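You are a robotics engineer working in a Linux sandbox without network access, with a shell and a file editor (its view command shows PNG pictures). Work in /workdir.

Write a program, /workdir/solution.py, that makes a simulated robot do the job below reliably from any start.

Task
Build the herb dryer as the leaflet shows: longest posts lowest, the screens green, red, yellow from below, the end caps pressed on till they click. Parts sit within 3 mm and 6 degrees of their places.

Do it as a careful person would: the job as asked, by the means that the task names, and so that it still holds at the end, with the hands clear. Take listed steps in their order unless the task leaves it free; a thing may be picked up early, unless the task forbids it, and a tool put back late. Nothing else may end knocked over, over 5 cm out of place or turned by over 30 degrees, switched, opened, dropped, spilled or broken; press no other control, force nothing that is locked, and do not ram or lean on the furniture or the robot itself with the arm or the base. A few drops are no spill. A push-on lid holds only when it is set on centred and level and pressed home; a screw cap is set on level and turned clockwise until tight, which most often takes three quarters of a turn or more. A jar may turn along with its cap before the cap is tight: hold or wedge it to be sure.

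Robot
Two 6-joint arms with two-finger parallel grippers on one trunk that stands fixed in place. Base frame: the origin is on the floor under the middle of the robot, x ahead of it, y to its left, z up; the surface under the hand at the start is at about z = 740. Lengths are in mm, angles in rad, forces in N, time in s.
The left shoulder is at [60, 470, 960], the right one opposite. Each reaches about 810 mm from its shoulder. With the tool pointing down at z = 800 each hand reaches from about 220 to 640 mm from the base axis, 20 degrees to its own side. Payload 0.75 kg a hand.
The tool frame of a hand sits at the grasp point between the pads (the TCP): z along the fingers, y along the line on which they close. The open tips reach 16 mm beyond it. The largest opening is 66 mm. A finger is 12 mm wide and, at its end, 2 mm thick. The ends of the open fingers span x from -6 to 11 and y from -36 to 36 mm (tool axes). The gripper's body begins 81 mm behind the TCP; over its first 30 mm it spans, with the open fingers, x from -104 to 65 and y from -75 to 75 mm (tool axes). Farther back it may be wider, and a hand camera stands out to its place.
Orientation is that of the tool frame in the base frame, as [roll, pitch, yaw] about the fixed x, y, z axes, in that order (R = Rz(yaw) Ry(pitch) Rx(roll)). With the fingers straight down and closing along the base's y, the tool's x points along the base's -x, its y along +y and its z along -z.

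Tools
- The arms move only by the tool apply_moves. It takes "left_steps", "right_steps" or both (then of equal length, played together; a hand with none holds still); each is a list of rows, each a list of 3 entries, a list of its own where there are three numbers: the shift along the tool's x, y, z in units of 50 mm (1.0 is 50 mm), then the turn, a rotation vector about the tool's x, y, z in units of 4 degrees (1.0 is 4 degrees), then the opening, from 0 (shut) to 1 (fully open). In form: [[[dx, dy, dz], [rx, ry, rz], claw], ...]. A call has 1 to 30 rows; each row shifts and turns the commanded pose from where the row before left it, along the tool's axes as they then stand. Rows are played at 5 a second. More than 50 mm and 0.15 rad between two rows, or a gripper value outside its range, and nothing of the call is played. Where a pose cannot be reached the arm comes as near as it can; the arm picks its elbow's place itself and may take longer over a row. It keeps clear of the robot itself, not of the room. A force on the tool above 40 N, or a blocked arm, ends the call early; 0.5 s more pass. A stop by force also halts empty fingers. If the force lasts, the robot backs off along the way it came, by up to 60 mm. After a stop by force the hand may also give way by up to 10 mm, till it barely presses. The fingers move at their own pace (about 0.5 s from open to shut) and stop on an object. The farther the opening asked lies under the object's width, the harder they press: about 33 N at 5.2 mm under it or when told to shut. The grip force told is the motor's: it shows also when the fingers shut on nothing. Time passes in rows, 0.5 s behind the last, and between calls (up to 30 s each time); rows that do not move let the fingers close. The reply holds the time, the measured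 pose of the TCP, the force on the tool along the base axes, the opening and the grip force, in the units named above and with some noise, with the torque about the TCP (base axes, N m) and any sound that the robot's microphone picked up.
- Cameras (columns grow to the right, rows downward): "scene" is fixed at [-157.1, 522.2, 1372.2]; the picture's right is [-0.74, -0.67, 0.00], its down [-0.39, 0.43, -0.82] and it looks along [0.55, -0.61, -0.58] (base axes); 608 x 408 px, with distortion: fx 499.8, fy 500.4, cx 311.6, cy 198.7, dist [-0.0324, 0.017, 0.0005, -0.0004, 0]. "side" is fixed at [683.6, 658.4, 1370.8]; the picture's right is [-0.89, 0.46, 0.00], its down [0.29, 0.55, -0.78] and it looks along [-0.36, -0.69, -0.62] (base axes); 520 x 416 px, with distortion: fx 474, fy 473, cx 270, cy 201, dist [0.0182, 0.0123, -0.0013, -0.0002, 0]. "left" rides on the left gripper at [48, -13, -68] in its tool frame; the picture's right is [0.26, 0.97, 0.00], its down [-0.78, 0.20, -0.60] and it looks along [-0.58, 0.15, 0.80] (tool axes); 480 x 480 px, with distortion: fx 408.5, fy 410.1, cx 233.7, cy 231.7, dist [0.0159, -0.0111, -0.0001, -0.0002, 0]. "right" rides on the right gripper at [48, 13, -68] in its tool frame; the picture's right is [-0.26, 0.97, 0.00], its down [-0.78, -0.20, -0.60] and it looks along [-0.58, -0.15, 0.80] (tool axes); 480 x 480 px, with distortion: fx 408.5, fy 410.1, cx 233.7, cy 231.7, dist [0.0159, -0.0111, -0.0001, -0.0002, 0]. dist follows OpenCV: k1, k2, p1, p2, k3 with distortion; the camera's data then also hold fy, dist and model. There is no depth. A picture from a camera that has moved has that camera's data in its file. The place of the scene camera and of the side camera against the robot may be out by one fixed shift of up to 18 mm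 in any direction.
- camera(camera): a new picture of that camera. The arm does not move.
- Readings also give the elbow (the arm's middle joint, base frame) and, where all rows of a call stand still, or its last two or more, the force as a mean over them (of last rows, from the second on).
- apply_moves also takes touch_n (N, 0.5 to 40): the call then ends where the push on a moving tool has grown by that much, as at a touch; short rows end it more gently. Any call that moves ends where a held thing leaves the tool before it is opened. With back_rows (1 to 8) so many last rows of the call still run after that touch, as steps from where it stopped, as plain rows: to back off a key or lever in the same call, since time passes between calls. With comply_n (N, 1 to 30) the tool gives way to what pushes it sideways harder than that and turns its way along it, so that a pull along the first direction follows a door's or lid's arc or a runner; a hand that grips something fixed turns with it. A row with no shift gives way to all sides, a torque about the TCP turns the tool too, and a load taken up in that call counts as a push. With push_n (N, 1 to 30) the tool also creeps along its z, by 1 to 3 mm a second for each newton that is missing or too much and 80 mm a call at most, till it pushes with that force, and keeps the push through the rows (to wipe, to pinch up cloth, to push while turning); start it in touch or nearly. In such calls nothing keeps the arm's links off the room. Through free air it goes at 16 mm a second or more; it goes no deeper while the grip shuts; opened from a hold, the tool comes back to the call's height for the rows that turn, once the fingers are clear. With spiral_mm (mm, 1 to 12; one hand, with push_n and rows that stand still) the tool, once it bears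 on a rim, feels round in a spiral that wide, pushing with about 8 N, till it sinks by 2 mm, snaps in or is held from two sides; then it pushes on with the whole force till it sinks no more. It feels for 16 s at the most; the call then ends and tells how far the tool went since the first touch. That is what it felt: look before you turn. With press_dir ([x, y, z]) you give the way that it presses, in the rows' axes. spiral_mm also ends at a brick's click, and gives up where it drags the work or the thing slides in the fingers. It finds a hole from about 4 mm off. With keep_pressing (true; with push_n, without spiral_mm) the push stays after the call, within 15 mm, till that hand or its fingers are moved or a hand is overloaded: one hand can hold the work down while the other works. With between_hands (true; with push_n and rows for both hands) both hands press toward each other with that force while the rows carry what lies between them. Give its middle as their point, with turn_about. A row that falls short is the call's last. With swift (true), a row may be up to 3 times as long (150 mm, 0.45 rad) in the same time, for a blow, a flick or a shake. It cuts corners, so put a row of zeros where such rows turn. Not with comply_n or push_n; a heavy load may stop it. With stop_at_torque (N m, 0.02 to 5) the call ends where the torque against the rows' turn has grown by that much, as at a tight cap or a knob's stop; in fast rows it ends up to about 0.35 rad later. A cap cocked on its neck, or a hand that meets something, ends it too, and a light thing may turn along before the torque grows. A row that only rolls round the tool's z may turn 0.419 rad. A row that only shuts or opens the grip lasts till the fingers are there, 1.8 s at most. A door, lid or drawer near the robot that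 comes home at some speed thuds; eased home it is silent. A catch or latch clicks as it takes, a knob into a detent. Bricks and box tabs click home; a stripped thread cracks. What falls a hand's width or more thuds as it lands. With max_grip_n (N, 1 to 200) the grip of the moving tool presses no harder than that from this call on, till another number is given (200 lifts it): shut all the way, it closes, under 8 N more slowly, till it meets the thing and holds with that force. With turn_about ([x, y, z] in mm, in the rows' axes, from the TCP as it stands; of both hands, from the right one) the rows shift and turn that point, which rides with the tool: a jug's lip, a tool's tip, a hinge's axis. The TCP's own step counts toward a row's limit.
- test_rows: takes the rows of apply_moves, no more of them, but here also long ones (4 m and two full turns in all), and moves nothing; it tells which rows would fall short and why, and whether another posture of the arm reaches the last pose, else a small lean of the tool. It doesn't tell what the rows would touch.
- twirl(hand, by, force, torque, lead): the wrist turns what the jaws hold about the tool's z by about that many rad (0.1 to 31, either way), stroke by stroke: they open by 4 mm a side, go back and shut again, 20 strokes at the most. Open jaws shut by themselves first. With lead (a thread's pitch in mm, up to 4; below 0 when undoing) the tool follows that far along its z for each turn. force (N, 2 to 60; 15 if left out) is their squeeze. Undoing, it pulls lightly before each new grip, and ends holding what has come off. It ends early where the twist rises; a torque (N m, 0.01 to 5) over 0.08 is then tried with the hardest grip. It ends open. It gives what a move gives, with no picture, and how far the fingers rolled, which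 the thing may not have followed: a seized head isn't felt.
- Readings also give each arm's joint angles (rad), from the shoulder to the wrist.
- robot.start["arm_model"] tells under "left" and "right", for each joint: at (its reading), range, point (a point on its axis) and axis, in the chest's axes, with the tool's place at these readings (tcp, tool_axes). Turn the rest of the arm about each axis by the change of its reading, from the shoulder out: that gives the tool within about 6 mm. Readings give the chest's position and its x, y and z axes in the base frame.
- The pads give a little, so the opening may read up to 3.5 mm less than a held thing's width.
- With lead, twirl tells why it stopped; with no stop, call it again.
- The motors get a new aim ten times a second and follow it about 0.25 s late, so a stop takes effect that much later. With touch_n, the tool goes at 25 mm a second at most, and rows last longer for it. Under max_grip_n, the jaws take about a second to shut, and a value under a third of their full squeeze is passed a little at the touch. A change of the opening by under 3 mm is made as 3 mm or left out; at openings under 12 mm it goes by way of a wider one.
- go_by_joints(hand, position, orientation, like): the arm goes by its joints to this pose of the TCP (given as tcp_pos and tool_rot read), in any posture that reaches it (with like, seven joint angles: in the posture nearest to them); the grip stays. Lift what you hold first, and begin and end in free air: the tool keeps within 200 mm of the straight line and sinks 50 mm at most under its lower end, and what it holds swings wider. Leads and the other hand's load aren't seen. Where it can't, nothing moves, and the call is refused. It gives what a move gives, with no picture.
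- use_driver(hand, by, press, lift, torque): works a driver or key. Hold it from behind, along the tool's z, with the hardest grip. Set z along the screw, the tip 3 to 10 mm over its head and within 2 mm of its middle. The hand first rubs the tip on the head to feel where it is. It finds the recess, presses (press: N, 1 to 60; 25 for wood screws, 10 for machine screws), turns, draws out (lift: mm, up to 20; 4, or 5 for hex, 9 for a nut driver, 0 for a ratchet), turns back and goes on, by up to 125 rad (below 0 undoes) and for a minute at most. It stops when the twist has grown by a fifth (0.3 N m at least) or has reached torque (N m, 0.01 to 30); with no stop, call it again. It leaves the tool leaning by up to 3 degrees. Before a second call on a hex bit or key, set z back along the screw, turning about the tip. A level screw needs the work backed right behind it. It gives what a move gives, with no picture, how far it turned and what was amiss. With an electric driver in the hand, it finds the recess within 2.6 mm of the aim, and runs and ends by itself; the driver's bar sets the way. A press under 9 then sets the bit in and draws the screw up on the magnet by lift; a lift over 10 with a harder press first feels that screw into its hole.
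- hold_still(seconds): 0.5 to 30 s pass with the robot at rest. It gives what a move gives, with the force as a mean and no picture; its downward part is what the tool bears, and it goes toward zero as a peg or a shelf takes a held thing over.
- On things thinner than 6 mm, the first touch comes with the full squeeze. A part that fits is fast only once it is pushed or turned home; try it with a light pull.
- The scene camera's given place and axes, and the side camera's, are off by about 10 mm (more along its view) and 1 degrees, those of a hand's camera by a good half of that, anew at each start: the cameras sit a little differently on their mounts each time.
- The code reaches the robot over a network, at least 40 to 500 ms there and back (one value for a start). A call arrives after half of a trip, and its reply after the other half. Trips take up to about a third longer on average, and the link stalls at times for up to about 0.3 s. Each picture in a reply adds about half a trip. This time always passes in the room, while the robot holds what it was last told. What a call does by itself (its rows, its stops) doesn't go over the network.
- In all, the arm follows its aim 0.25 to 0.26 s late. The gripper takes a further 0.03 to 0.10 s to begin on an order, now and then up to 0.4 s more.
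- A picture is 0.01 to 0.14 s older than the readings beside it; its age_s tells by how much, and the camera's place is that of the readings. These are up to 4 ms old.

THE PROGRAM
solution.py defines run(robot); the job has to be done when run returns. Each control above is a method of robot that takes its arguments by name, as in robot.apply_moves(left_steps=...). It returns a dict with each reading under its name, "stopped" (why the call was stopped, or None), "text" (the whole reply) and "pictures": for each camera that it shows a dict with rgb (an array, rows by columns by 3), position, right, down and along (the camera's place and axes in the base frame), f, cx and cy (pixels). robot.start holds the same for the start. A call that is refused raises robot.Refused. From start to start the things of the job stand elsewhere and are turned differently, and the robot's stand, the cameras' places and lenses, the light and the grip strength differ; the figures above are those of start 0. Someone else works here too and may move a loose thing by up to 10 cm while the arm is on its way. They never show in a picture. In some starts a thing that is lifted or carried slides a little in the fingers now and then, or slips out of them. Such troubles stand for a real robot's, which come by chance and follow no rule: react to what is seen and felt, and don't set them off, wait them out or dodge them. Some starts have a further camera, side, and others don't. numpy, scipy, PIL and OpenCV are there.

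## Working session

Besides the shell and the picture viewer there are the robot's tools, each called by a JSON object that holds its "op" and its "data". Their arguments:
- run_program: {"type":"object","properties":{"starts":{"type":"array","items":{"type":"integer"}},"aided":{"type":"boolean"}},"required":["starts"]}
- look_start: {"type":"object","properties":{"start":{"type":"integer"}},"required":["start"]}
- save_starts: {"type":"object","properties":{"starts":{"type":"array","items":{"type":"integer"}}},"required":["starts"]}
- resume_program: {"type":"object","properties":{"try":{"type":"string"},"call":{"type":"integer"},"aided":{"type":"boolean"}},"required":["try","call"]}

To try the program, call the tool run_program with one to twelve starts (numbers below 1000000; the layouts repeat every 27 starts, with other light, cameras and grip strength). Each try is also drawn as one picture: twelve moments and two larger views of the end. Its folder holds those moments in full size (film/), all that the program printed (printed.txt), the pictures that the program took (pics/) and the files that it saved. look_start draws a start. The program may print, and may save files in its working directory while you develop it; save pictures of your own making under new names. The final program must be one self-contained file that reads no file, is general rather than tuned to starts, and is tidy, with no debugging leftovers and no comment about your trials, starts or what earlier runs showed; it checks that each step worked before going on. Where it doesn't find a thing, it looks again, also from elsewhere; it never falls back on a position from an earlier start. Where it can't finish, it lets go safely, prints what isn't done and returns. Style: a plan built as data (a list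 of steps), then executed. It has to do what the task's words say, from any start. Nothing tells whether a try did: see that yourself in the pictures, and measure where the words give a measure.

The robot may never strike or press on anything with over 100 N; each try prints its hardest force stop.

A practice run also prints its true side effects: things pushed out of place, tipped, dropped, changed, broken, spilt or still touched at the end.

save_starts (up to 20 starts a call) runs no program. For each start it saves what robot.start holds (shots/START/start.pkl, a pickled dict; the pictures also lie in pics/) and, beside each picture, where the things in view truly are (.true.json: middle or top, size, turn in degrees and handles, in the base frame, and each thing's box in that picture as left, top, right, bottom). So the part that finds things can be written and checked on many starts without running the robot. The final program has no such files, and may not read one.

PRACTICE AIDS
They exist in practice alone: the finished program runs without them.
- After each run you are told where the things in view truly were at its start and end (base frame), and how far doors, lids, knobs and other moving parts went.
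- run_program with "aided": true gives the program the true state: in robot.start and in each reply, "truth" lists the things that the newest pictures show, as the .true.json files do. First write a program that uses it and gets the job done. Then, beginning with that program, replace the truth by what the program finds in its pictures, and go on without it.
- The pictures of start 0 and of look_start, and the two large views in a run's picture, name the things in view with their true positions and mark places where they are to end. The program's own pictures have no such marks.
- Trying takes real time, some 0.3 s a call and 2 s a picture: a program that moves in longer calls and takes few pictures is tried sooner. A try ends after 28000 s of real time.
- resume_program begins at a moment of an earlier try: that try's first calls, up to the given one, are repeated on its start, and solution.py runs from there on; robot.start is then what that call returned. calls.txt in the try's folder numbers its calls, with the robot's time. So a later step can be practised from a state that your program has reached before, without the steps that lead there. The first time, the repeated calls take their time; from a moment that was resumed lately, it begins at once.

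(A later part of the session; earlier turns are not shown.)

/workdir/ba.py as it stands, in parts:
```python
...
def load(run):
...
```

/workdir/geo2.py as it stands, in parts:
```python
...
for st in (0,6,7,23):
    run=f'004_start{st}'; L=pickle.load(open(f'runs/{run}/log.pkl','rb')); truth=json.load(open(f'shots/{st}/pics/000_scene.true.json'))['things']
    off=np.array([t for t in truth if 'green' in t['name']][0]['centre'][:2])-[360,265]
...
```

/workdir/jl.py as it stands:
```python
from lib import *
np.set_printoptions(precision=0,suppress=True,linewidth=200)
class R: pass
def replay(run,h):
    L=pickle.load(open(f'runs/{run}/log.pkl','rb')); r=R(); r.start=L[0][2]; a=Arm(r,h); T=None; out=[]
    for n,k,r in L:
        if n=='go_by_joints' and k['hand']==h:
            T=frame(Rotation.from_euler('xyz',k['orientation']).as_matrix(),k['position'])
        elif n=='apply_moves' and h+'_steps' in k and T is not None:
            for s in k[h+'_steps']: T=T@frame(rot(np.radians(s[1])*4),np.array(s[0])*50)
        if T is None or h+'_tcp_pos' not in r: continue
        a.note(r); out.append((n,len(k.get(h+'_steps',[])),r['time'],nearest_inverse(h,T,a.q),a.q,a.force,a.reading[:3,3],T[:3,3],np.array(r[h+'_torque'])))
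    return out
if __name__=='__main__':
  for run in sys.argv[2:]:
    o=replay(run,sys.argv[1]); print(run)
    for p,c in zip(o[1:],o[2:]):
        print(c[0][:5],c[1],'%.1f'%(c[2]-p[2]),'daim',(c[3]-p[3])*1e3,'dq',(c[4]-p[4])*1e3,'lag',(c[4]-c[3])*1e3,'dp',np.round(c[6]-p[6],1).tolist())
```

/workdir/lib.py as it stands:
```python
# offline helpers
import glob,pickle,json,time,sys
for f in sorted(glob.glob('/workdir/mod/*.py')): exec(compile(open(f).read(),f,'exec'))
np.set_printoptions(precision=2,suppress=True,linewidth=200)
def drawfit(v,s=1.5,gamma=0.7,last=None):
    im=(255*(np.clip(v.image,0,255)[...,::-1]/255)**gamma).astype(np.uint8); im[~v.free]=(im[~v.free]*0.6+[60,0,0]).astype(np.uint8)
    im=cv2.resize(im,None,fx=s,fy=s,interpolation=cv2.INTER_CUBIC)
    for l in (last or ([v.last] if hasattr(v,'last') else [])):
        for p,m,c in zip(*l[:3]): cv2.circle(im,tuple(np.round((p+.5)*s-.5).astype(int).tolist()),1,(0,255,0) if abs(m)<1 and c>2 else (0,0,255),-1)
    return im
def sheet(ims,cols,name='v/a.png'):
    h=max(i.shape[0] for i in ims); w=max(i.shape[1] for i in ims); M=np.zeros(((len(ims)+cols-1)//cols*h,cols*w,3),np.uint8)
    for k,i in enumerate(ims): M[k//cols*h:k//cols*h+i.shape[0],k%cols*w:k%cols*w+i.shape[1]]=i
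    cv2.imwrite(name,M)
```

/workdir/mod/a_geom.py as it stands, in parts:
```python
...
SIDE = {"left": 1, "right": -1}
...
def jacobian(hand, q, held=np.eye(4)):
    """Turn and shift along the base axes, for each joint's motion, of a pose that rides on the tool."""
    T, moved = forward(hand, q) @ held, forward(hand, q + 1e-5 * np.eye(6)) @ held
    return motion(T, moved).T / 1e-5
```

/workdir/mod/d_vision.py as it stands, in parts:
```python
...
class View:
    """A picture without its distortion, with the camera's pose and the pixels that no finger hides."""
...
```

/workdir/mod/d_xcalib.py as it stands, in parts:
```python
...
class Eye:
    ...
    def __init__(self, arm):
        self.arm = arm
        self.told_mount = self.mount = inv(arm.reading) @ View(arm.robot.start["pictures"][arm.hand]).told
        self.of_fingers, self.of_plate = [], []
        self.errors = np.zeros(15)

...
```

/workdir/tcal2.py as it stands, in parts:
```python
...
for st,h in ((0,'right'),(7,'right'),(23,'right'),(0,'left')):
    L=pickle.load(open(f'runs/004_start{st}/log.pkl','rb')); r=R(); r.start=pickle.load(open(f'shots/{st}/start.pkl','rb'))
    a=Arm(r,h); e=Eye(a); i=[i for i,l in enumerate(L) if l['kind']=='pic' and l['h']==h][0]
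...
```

```bash
cd /workdir; cut -c1-200 runs/010_start1/log.txt | sed 's/  */ /g'
```

```text
 18 0.0 cal left 8 3 [ 0.5 -0.5 0.3 -2.6 1.8 0.2] [ 9.1 2.5 -1.4] [ 47.7 -13.9 -72.3] 1.03
 37 0.0 cal right 8 3 [-1.3 -0.1 -0.3 3.4 1.9 -2.6] [ 3.9 -2.6 -1.5] [ 34.6 7.2 -59.3] 1.45
 38 62.0 == 0 long post left cost 5.04 [590. 88. 752.] tilt 30 flip 1.00 [ 0. 0. 51.1] 38.00 F 12 [-0.6 0.9 1.1 -0. 0.6 0.1] [-0.8 0.9 1. 0.1 0.7 -0.1]
 41 0.0 pick 0.92 [ 0.5 -0.9 0.2]
 44 73.7 at [-1. -0.6 -0.6]
 47 79.4 width 18.90
 48 0.0 load 0.95 126.20 [ 0.4 0.6 -0.2] [-1.7 0. -0.1]
 51 0.0 load 0.92 125.37 [-0. 0. 0.] [-0. -0. 0.]
 51 0.0 goal 0.82 43.50 [ 0.2 -0.9 -0.3]
 52 84.9 hover [ 0.2 0. -0.2 -0.8 0.4 13. ]
 53 86.0 down [ 0.3 -0.1 -0.4 -0.1 -0. 8.6] [-1.8 2.5 1.2]
 54 87.1 down [ 0.1 -0.1 -0.2 -0.3 -0.4 3.7] [ 2.6 -2.3 2.3]
 55 88.2 seat [-0.1 -0.2 -0.1 0.3 -0.8 2.3] [ 0.9 -1.8 5.2]
 56 0.0 load 0.88 127.30 [ 0. 0.2 -0. ] [-0. 0. -0.]
 56 0.0 seen [ 0.1 -0. -0.1 -0.2 -0. 1.4]
 59 0.0 end (array([0. , 0. , 1.2]), 0, [772.0, 856.0])
 59 0.0 == 1 long post left cost 4.73 [430. 140. 752.] tilt 10 flip 1.00 [ 2.4 0. 50.7] 38.00 F 200 [-0.7 0.6 1.6 0. 0.7 0.2] [-0.8 0.9 0.9 0. 1.1 0. ]
 64 0.0 pick 0.90 [ 0.7 -0.3 -0.2]
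 67 107.2 at [0.5 0.4 0.1]
 70 112.0 width 18.40
 71 0.0 load 0.88 98.64 [ 0.7 0.8 -0.1] [-1.9 0.3 0.4]
 76 0.0 load 0.81 98.64 [-0. 0. -0.] [-0. 0. -0.]
 76 0.0 goal 0.84 106.98 [-0.2 -0.6 0.7]
 80 124.5 hover [ 0.5 -0.1 -3.2 0.2 -0.2 13.8]
 81 125.7 down [ 0.8 0.1 -2.3 0.6 0.4 8.9] [-5.7 8.7 1. ]
 82 126.8 down [ 0. -0. 0.1 0.5 -0.6 3.8] [ 10.8 -11.6 -2.2]
 83 127.8 seat [-0.3 -0.2 0.2 0.8 -0.7 1. ] [ 1.9 -1.7 3.1]
 84 0.0 load 0.85 97.74 [-0.1 -0.2 0. ] [ 0. -0. 0.]
 84 0.0 seen [-0.2 -0.3 0.2 0.3 0.2 0.2]
 87 0.0 end (array([0. , 0. , 1.2]), 0, [772.0, 856.0])
 87 0.0 == 2 long post right cost 5.47 [ 510. -220. 752.] tilt 20 flip 1.00 [ 1.2 0. 28.8] 38 F 12 [ 0.5 0.6 1.7 0.1 0.5 -0.3] [ 0.6 0.9 1.1 -0. 0.8 -0. ]
 93 0.0 pick 0.89 [-0.1 -1.9 -0.4]
 97 148.4 at [-0.5 -0.7 0.1]
 100 154.3 width 19.30
 101 0.0 load 0.81 117.97 [0. 0.4 0. ] [-1. 0.1 -0.3]
 106 0.0 load 0.84 115.25 [ 0. -0.5 -0. ] [ 0.2 0. -0.4]
 106 0.0 goal 0.93 27.79 [ 0.6 -1.7 -0.5]
 114 171.3 hover [ 0.3 -0.2 0.7 2.3 1.7 13.1]
 115 172.4 down [-0.1 -0.2 1.4 1.8 0.8 11.7] [-6.7 -4.4 1. ]
 116 173.5 down [-0. -0.2 0.3 -0. 0.4 3.4] [3.9 1.6 2. ]
 117 174.6 seat [ 0.2 -0.2 0.1 -0. 0.6 2.4] [-2. -0.7 4.9]
 118 0.0 load 0.90 128.52 [-0.2 5.6 0.1] [-0.7 -0. -0.2]
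 118 0.0 seen [-3.2 4.3 0. -0.7 -0.5 2.5]
 121 0.0 end (array([0. , 0. , 1.2]), 0, [772.0, 856.0])
 121 0.0 == 3 long post right cost 5.40 [ 510. -168. 752.] tilt 20 flip 1.00 [ 1.2 0. 28.8] 38 F 200 [ 0.6 0.7 1.5 0. 0.5 -0.1] [ 0.7 0.7 1.5 0. 0.6 -0.2]
 126 0.0 pick 0.87 [ 0.2 -1.8 -0.5]
 130 192.5 at [0.8 0.8 0.1]
 133 197.2 width 18.60
 134 0.0 load 0.84 114.23 [-0.4 0.2 0.2] [-0.6 0.2 -1.1]
 137 0.0 load 0.83 114.23 [-0. -0. 0.] [-0. 0. 0.]
 137 0.0 goal 0.81 113.65 [ 0.3 -1.6 0.4]
 141 206.1 hover [-0.2 0.3 0.4 -0.1 -0.3 12.9]
 142 207.2 down [-0.2 0.4 -0.6 0.5 -0.6 9.1] [-5.2 -4. 2. ]
 143 208.4 down [ 0.9 -0.6 -0.6 2.4 2.2 8.3] [ 1.5 0.3 11.9]
 145 0.0 load 0.92 130.87 [-0.1 9. 0. ] [-0.8 -0.1 0.3]
 145 0.0 goal 0.84 120.36 [ 0.2 -1.6 1.3]
 146 212.5 hover [-0.1 0.3 -0.4 0.2 0.2 14.2]
 147 213.6 down [ 0.9 -1.4 -1.1 2.5 -1.2 10.9] [ 5.7 5.4 -2.3]
 148 214.7 down [ 0.5 -0.2 -0.2 1.1 0.7 7.6] [-9.2 -8.4 7.8]
 150 0.0 load 0.89 132.74 [-0. 0.5 0. ] [-0.1 -0. 0. ]
 150 0.0 goal 0.81 85.77 [ 0.2 -1.8 1.4]
 151 218.2 hover [ 0.1 -0.3 -0.1 -0.6 -0.3 14.8]
 152 219.3 down [ 0. -0.1 -0.1 -1. -0.4 7.6] [-1.1 -1.3 2.2]
 153 220.4 down [-0.1 -0. 0. -0.2 0. 2.3] [-5.3 -3.3 1.8]
 154 221.6 seat [ 0.1 0.1 0.1 -0.3 0.5 -0.6] [-0.9 0.6 4.7]
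 155 0.0 load 0.92 132.74 [-0. 0. 0.] [-0. 0. -0.]
 155 0.0 seen [ 0.1 0.1 0.1 0.3 0.3 -0.7]
 158 0.0 end (array([0. , 0. , 1.2]), 0, [772.0, 856.0])
 158 0.0 == 4 green screen left cost 8.28 [410. 265. 760.] tilt 25 flip -0.00 [-51. 0.2 22.8] 30 F 200 [-0.4 0.4 2.2 -0.8 0.5 1.9] [-0.8 1. 0.7 -0.3 1.1 0.8]
 163 0.0 pick 0.84 [ 1.3 1.2 -0.1]
 166 239.7 at [ 0.2 -0.5 0.2]
 169 244.4 width 10.90
 170 0.0 load 0.95 57.51 [-0.5 -0.5 0.4] [-1.7 -0.1 1.1]
 174 0.0 load 0.85 55.38 [-2.5 1.4 0.5] [-0.4 -0.7 -1.7]
 174 0.0 goal 0.67 47.61 [-0.3 -0.1 -0. ]
 178 256.7 hover [ 0.1 0.4 0.3 0.3 0.1 30.2]
 179 257.9 down [ 0.4 0.5 -0.3 0.1 -0.3 24.4] [-11.4 11. -1. ]
 180 259.0 down [-0.3 -0.5 -0.1 2.1 -0.6 22.7] [ 13.3 -12.4 -0.8]
 181 260.9 seat [-0.5 -0.8 -0.3 2. -2.4 5.1] [ 1.9 -2.8 6.4]
 182 0.0 load 0.65 59.98 [-0.7 -4. 1.9] [-3.2 -1.1 -1.6]
 182 0.0 seen [-4.4 -2.2 -1.6 0.8 -4.8 8.8]
 185 0.0 end (array([0. , 0. , 1.9]), 0, [828.0, 846.0])
 185 0.0 == 5 medium post left cost 5.02 [651. 154. 752.] tilt 30 flip 1.00 [ 0. 0. 37.1] 38.00 F 200 [-0.5 1. 0.9 0. 0.6 0. ] [-0.8 0.9 0.9 0.1 0.8 -0.1]
 190 0.0 pick 0.70 [ 2.2 -1.8 0.3]
 192 279.9 at [-0.2 0.1 -1.6]
 195 284.6 width 18.40
 196 0.0 load 0.94 116.75 [ 0.3 1.1 -0.1] [-0.5 0.1 -1. ]
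 201 0.0 load 0.89 116.75 [ 0.1 -0. -0. ] [-0. -0. -0.]
 201 0.0 goal 0.95 81.25 [-1. -0.9 1.4]
 205 296.6 hover [-0.3 -0.2 -0.3 -0.5 -0. 13. ]
 206 297.7 down [-0.4 -0.8 -0.2 0.8 0.1 8.7] [10. -8.8 1. ]
 207 298.8 down [-0.1 0. -0.2 -0.7 -0.1 5.9] [-10.4 8.5 0.2]
 208 300.3 seat [-0.2 -0.7 -0.1 1.7 -0.8 1.6] [ 3.8 -2.9 7. ]
 209 0.0 load 0.91 116.75 [-0. -0. 0.] [-0. 0. 0.]
 209 0.0 seen [-0.1 -0.7 -0.2 1. -0.1 1. ]
 212 0.0 end (array([0. , 0. , 2.3]), 0, [846.0, 916.0])
 212 0.0 == 6 medium post right cost 5.12 [ 339. -162. 752.] tilt 70 flip 1.00 [-4.4 0. 40.5] 38.00 F 12 [ 0.8 0.7 2.5 -0.1 -1.3 0. ] [ 0.9 0.7 1.7 0. -0.4 -0. ]
 218 0.0 pick 0.93 [ 1.2 -1.3 -1.6]
 221 323.5 at [ 1.1 -0.2 0.6]
 224 329.4 width 18.90
 225 0.0 load 0.97 106.18 [-0. 0.4 0.1] [-0.8 0.1 -0.1]
 229 0.0 load 0.93 106.18 [ 0. -0. -0.] [ 0.1 -0. -0.2]
 229 0.0 goal 0.92 52.91 [-0.9 -1.5 2. ]
 231 338.7 hover [-0.3 -0.3 -0. -0.1 -0.6 13.3]
 232 339.9 down [ 0.1 0.1 -0.3 -0.7 -0.3 8. ] [0.7 0.9 2. ]
 233 341.0 down [-0. 0.5 -0.2 -0.9 -0.7 1.8] [-2.7 -3.4 2.2]
 234 342.1 seat [ 0.1 0.1 -0.1 -0.3 -0.4 0.1] [-2.6 -1.9 2.6]
 235 0.0 load 0.93 104.60 [-0. -1.6 0. ] [-0. -0. -0.2]
 235 0.0 seen [ 1.4 -0.9 -0.2 0.9 0.3 -0.4]
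 238 0.0 end (array([-1. , 0. , 2.3]), 0, [846.0, 916.0])
 238 0.0 == 7 medium post right cost 5.36 [ 396. -186. 752.] tilt 20 flip 1.00 [ 1.2 0. 28.8] 38 F 200 [ 0.7 0.5 2. -0.1 0.3 0.1] [ 0.6 0.8 1. -0. 1. -0. ]
 243 0.0 pick 0.83 [ 0.4 -1.4 -0.8]
 246 359.1 at [ 0. -0.6 -0.1]
 249 363.8 width 18.60
 250 0.0 load 0.83 132.58 [0. 0.7 0. ] [-0.6 0.1 -0.1]
 254 0.0 load 0.84 134.09 [-0.1 -0.1 0.1] [ 0. -0. -0.]
 254 0.0 goal 0.94 30.21 [-0.4 -2.2 1.5]
 257 374.4 hover [ 0.4 -0.3 -0.8 0.7 0.2 14.3]
 258 375.5 down [ 0.7 -0.4 -1.9 -0.1 -0.8 8. ] [10.1 7. -0.1]
 259 376.6 down [ 0.2 0.4 0.1 -1.8 0.5 2.8] [-8.9 -6.2 -0.7]
 260 377.7 seat [ 0.3 -0.3 0.1 0.8 0.3 0.8] [3.7 3. 7.4]
 261 0.0 load 0.92 134.91 [-0.2 -0.3 0.1] [ 0.2 0.1 -0.1]
 261 0.0 seen [ 0.7 -0.5 0.2 1.3 0.4 0.3]
 264 0.0 end (array([0. , 0. , 2.3]), 0, [846.0, 916.0])
 264 0.0 == 8 medium post left cost 5.60 [643. 98. 752.] tilt 40 flip 1.00 [-1.2 0. 28.8] 38 F 12 [-0.6 1. 1. 0.2 0.4 -0.2] [-1. 1. 0.8 -0. 0.7 0.1]
 270 0.0 pick 0.93 [ 1.1 -1.2 0.4]
 273 397.4 at [-0.5 -0.5 -0.5]
 276 403.4 width 19.10
 277 0.0 load 0.91 133.13 [ 0. 0.7 -0. ] [-2. -0. -0.3]
 282 0.0 load 0.96 133.10 [ 0.1 0.2 -0. ] [-0. 0. 0.]
 282 0.0 goal 0.89 105.75 [-0.2 -0.5 1.2]
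 283 413.5 hover [ 0.3 -0. 0.1 0.6 0. 15. ]
 284 414.6 down [ 0.5 0.4 0.3 -0.7 1. 7.1] [ 2. -3. 2.6]
 285 415.8 down [-0.2 0.2 0.2 0.2 -0.1 3.2] [ 1.4 -1.7 1.9]
 286 416.9 seat [-0.4 -0.5 0.3 1.3 -0.7 1.4] [ 3.2 -4.8 5.3]
 287 0.0 load 0.93 133.97 [ 0.4 1.7 -0.3] [-0.1 0. -0.1]
 287 0.0 seen [1. 0.8 0.3 0.4 0.5 0.3]
 290 0.0 end (array([0. , 0. , 2.3]), 0, [846.0, 916.0])
 290 0.0 == 9 red screen right cost 7.59 [ 560. -345. 760.] tilt 10 flip 0.00 [-51. 2.1 21.8] 30 F 200 [ 0.2 0.6 1.6 0.2 0.8 -1.5] [ 0.8 0.8 0.8 0.1 1.4 -0.7]
 295 0.0 pick 0.93 [ 0.5 -0.2 -0.4]
 297 433.5 at [ 0.3 -0.1 -1.6]
 300 438.2 width 10.90
 301 0.0 load 0.96 73.84 [ 0.5 -0.1 0.2] [ 1.7 0.3 -1.4]
 305 0.0 load 0.97 75.03 [ 0. 0.1 -0.1] [ 0.3 0. -0.2]
 305 0.0 goal 0.00 0.00 [-0.4 0. -0. ]
 307 448.2 hover [-0.1 0.2 0.2 -0.4 -0.1 30.1]
 308 449.3 down [-0.1 0.1 -0.1 1.1 0.2 25.6] [0.4 0.7 2.1]
 309 450.4 down [-0.3 0. -0.1 0.6 -0.7 19.2] [11.1 11.6 1.4]
 310 452.3 seat [ 0.5 0. -0. -0.1 1.1 4.2] [10.5 10.9 2. ]
 311 0.0 load 0.94 73.92 [ 0.3 0.1 -0.1] [-0.5 -0.1 0.7]
 311 0.0 seen [ 0.5 -0.3 0. 0.8 1.8 3.6]
 314 0.0 end (array([0., 0., 3.]), 0, [888.0, 906.0])
```

```bash
cd /workdir; grep -A70 "== 3" runs/010_start0/log.txt | cut -c1-200 | sed 's/  */ /g' | head -48; echo; grep -A70 "== 4" runs/010_start7/log.txt | cut -c1-200 | sed 's/  */ /g' | head -30
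```

```text
 116 0.0 == 3 long post right cost 5.44 [ 460. -168. 752.] tilt 20 flip 1.00 [ 1.2 0. 28.8] 38 F 200 [ 0.6 0.6 1.7 0.1 0.5 -0.1] [ 0.8 0.6 1.7 0.1 0.6 -0.1]
 121 0.0 pick 0.93 [ 0.1 -1.4 0. ]
 124 158.0 at [-0.5 -0.8 0.2]
 127 161.9 width 18.40
 128 0.0 load 0.97 102.33 [-0.1 0.5 0. ] [ 0.2 0.3 -0. ]
 131 0.0 load 0.92 100.49 [ 0.1 -0.2 -0. ] [ 0.1 0. -0.1]
 131 0.0 goal 0.83 143.83 [ 0.5 -1.2 0.3]
 139 172.2 hover [ 0.4 0.1 0.8 -0.7 0.1 11.7]
 140 173.1 down [ 0.3 -0.2 1.6 -0.3 0.1 9.3] [-2.8 -1.5 5.4]
 141 173.9 down [ 0.4 0.1 -0.1 0.4 0.6 8.9] [-8.6 -8.4 9.5]
 143 0.0 load 0.93 106.08 [-0. 5.6 0. ] [-0.1 0. 0.3]
 143 0.0 goal 0.82 144.19 [ 0.4 -1.1 0.5]
 144 177.0 hover [-0.1 0.3 -0.2 0.3 -0.3 14.6]
 145 177.9 down [ 1.4 -1. -0.4 -0. -1. 9.7] [ 5.2 5.9 -2.4]
 146 178.8 down [ 0.4 -0.4 -0.2 1.4 0.8 8.8] [-6. -7.9 7. ]
 148 0.0 load 0.93 107.11 [-0.3 5.7 0.2] [-0.2 -0. 0.1]
 148 0.0 goal 0.83 151.50 [ 0.6 -1.2 0.9]
 156 187.7 hover [ 0.2 -0.6 0.4 -0.6 0. 15. ]
 157 188.5 down [ 0.9 -0.1 -1. -0.5 0.9 11.2] [0.9 1.2 2.3]
 158 189.4 down [ 0.6 -0.5 -0.1 0.7 1.7 8. ] [-8.7 -7.7 7.3]
 160 0.0 load 0.90 112.56 [-0.3 6.9 0.2] [-0. 0. 0.1]
 160 0.0 goal 0.84 167.78 [ 0.3 -0.8 0.4]
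 167 198.1 hover [ 0.2 -0.4 1.8 0.2 0.1 12.3]
 168 199.0 down [ 0. -0.2 1.6 -0.8 -0.3 8.9] [-0.5 -0.9 0.9]
 169 199.8 down [ 0.4 -0.2 -0.4 1.2 0.6 7.5] [-8.3 -8.5 10. ]
 171 0.0 load 0.89 121.02 [-0.4 5.7 0.3] [-0.1 -0. 0.1]
 171 0.0 goal 0.78 190.38 [ 0.1 -1. 0.4]
 179 218.5 hover [ 26.5 30.2 -40.2 16.6 22.8 32.9]
 180 219.8 down [ 16.2 22.5 -28.4 6.9 7.7 17.4] [ 1.4 0.9 -0.7]
 181 223.3 down [ -0.1 5.1 1.2 -24.6 12.2 -3.2] [-7.7 5.4 8.7]
 182 225.3 seat [ -1.2 4.7 -0.3 -13.4 -3.4 -10.5] [-4.9 0.7 4.3]
 183 0.0 load 0.50 113.73 [ 1.4 -0.3 -1.4] [-2.3 -0.3 0.4]
 183 0.0 seen [ -1. 4.8 -0.5 -13. -2.5 -10.1]
 186 0.0 end (array([-10. , 17. , -30.8]), 59, [751.0, 813.0])
 186 0.0 == 4 green screen left cost 8.47 [360. 265. 760.] tilt 25 flip -0.00 [-51. 0.2 22.8] 30 F 200 [-0.5 0.3 2.4 -1. 0.4 2.1] [-0.9 0.8 1. -0.3 0.9 0.9]
 186 0.0 Traceback (most recent call last):
 File "solution.py", line 1211, in run
 if last not in (None, h): last.travel(park[last.hand])
 ~~~~~~~~~~~^^^^^^^^^^^^^^^^^
 File "solution.py", line 1012, in travel
 raise Trouble("no free way")
<run_path>.Trouble: no free way


 159 0.0 == 4 green screen left cost 8.49 [360. 215. 760.] tilt 25 flip -0.00 [-51. 0.2 22.8] 30 F 200 [-0.6 0.3 2.3 -1. 0.5 1.8] [-0.9 1. 0.6 -0.3 1.1 0.7]
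 164 0.0 pick 0.98 [-2.5 -1.1 -0.6]
 167 275.0 at [-0.2 -0.2 -0.3]
 170 280.1 width 10.90
 171 0.0 load 0.60 49.79 [-0.3 2. 0.3] [-0. -0.6 -4.4]
 175 0.0 load 0.56 49.43 [-1.4 0.3 0.4] [ 0.1 -0.2 -0.3]
 175 0.0 goal 0.72 47.84 [2. 0.5 0. ]
 183 299.0 hover [ 0.1 -0.3 0. 1. -0.2 34.1]
 184 300.3 down [-0.5 -0.3 0.3 2.2 -2. 34.1] [ 1.8 -3.5 13.1]
 185 301.5 down [-1. -0.5 0.1 -1.5 -1.9 34.2] [ 9.9 -11.9 1.8]
 187 0.0 load 0.62 50.27 [0.8 1. 0.5] [ 0.1 -0.1 0.7]
 187 0.0 goal 0.57 37.92 [3.1 0.3 0. ]
 195 314.0 hover [-0.9 -0.7 0.1 -0.3 0.1 33.7]
 196 315.3 down [-1.5 -1.3 -0.2 0.7 -1.9 33.9] [ 8.5 -10.2 7.9]
 197 316.6 down [-1.1 -0.9 -0.2 3.9 -3. 33.9] [-8.6 10. 7.7]
 199 0.0 load 0.62 46.82 [-2.2 3.1 -0.1] [ 0.1 -0.1 -0.2]
 199 0.0 goal 0.77 54.60 [ 1.7 -0.4 0.1]
 207 330.6 hover [-2. -1.4 -0.1 -0.1 -0.6 34.2]
 208 331.8 down [-1.1 -1.1 -0.4 2.8 -3.7 34.3] [-8.3 10.6 6.3]
 209 333.0 down [-1.6 -0.9 -0.2 2.8 -4.8 33.8] [-2. 4. 15.1]
 211 0.0 load 0.84 46.15 [ 0. 1.7 -0.3] [1.7 0.2 1.4]
 211 0.0 goal 0.87 41.74 [ 1.2 -0.3 -0.8]
 219 346.1 hover [-1.4 -0.3 0.1 0.5 -0.4 32.7]
 220 347.4 down [-2.1 -0.6 -0.1 0.1 -0.8 32.8] [ 8. -9.1 8.8]
 221 348.7 down [-1.8 -0.8 0.2 1.5 -3.4 32.7] [-7.5 9.2 9.3]
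 223 0.0 load 0.79 46.12 [ 0.1 0.4 -0.3] [0.4 0.1 0.3]
 223 0.0 goal 0.90 38.75 [ 1.5 0.1 -0.4]
 231 361.3 hover [-0.4 -0.6 -0.1 -1. 0.3 33.1]
 232 362.6 down [-1.5 -1. 0.2 1. -2.6 32.3] [ 7.5 -9. 6.2]
 233 363.8 down [-0.9 -0.8 -0. 2.4 -3.1 31.9] [-9. 9.1 7.4]
```

```bash
cd /workdir; cat > see.py <<'E'
# see.py RUN cols scale idx...   (idx = log index printed in log.txt; suffix r = raw)
from lib import *
run=sys.argv[1]; d=run if run.startswith('/') else f'runs/{run}'
L=pickle.load(open(d+'/log.pkl','rb')); F=pickle.load(open(d+'/fits.pkl','rb')); ims=[]; s=float(sys.argv[3])
for a in sys.argv[4:]:
    i=int(a.rstrip('r')); j=max(k for k in range(i) if L[k][0]=='camera'); v=View(list(L[j][2]['pictures'].values())[0])
    im=drawfit(v,s,0.75,last=[] if a.endswith('r') else F.get(j+1,[])[-6:]); cv2.putText(im,str(j+1),(3,14),0,.5,(0,255,255),1); ims.append(im)
sheet(ims,int(sys.argv[2]))
E
python see.py 010_start7 3 1.1 164 171 175 187 211 223
```

```text
(no output)
```

View /workdir/v/a.png

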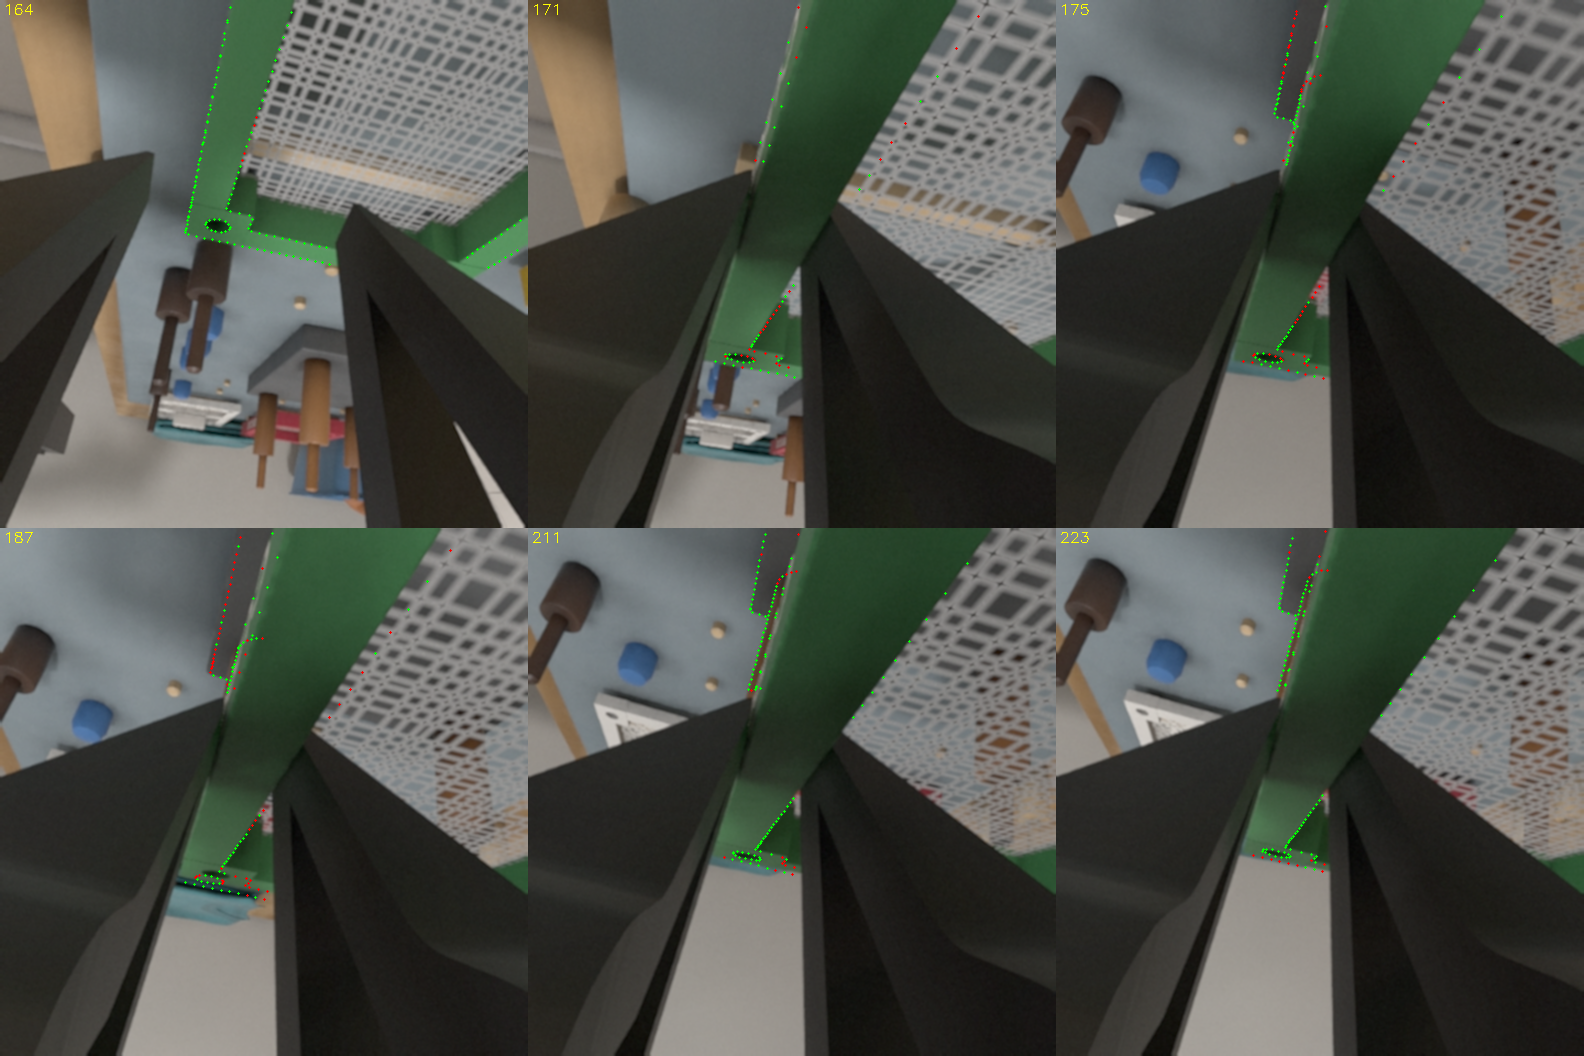

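```bash
cd /workdir; cat > t8.py <<'E'
from jl import *
np.set_printoptions(precision=2,suppress=True,linewidth=200)
for run in ('010_start1','010_start7','010_start0'):
  for h in SIDE:
    o=replay(run,h); o=[c for c in o if c[0]=='apply_moves' and c[1]>0]
    lag=np.array([c[4]-c[3] for c in o]); q=np.array([c[4] for c in o]); tau=np.array([jacobian(h,c[4]).T@np.r_[c[8],c[5]/1000] for c in o])
    out=[]
    for j in range(6):
        A=np.c_[lag[:,j],np.ones(len(q)),np.sin(q[:,1]),np.sin(q[:,1]+q[:,2])]; x=np.linalg.lstsq(A,tau[:,j],rcond=None)[0]; out.append('%.0f(%.2f/%.2f)'%(x[0],np.std(A@x-tau[:,j]),np.std(tau[:,j])))
    print(run,h,len(o),*out,'lag range',np.percentile(lag,5,axis=0)*1e3,np.percentile(lag,95,axis=0)*1e3)
E
python t8.py
```

```text
010_start1 left 93 123(0.44/0.49) 53(1.45/1.81) 163(1.17/1.88) -4(0.09/0.09) -57(1.14/1.20) 0(0.03/0.03) lag range [-3.12  1.39 -7.47 -6.33 -4.95 -9.12] [ 2.34 56.99 18.69  7.22 13.58  8.56]
010_start1 right 108 67(0.26/0.29) 52(1.24/1.57) 171(1.07/1.71) 0(0.08/0.08) -36(0.97/1.00) -0(0.03/0.03) lag range [ -1.99   1.85  -6.25 -12.29  -7.54  -9.57] [ 3.47 49.73 16.79 10.2  12.06 12.62]
010_start7 left 95 126(0.77/0.88) 63(2.09/2.54) 103(1.86/2.29) 15(0.21/0.23) -53(1.54/1.67) 5(0.07/0.09) lag range [ -6.01 -10.57 -15.28  -8.89 -10.22 -10.46] [ 3.49 55.25 18.46 12.52 14.39 16.77]
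010_start7 right 75 20(0.33/0.33) 38(1.19/1.49) 110(1.25/1.62) 3(0.08/0.09) -35(0.95/0.99) 1(0.03/0.03) lag range [ -2.98  -0.26  -4.27  -4.95 -12.06 -10.36] [ 2.07 51.6  26.88  6.32  9.5   5.68]
010_start0 left 35 71(0.40/0.45) 49(1.01/1.67) 140(1.20/1.76) 8(0.11/0.12) -8(0.93/0.94) -0(0.02/0.03) lag range [-4.6   2.34 -8.07 -6.54 -4.21 -6.67] [ 3.95 56.46 13.84  7.7  12.18  8.95]
010_start0 right 82 121(0.43/0.70) 30(1.11/1.45) 32(1.03/1.15) -0(0.08/0.08) -1(0.57/0.61) 0(0.04/0.04) lag range [  -3.65  -12.79  -41.63 -925.     -8.11  -11.11] [  5.72  43.75  14.34   8.34  88.27 934.79]
```

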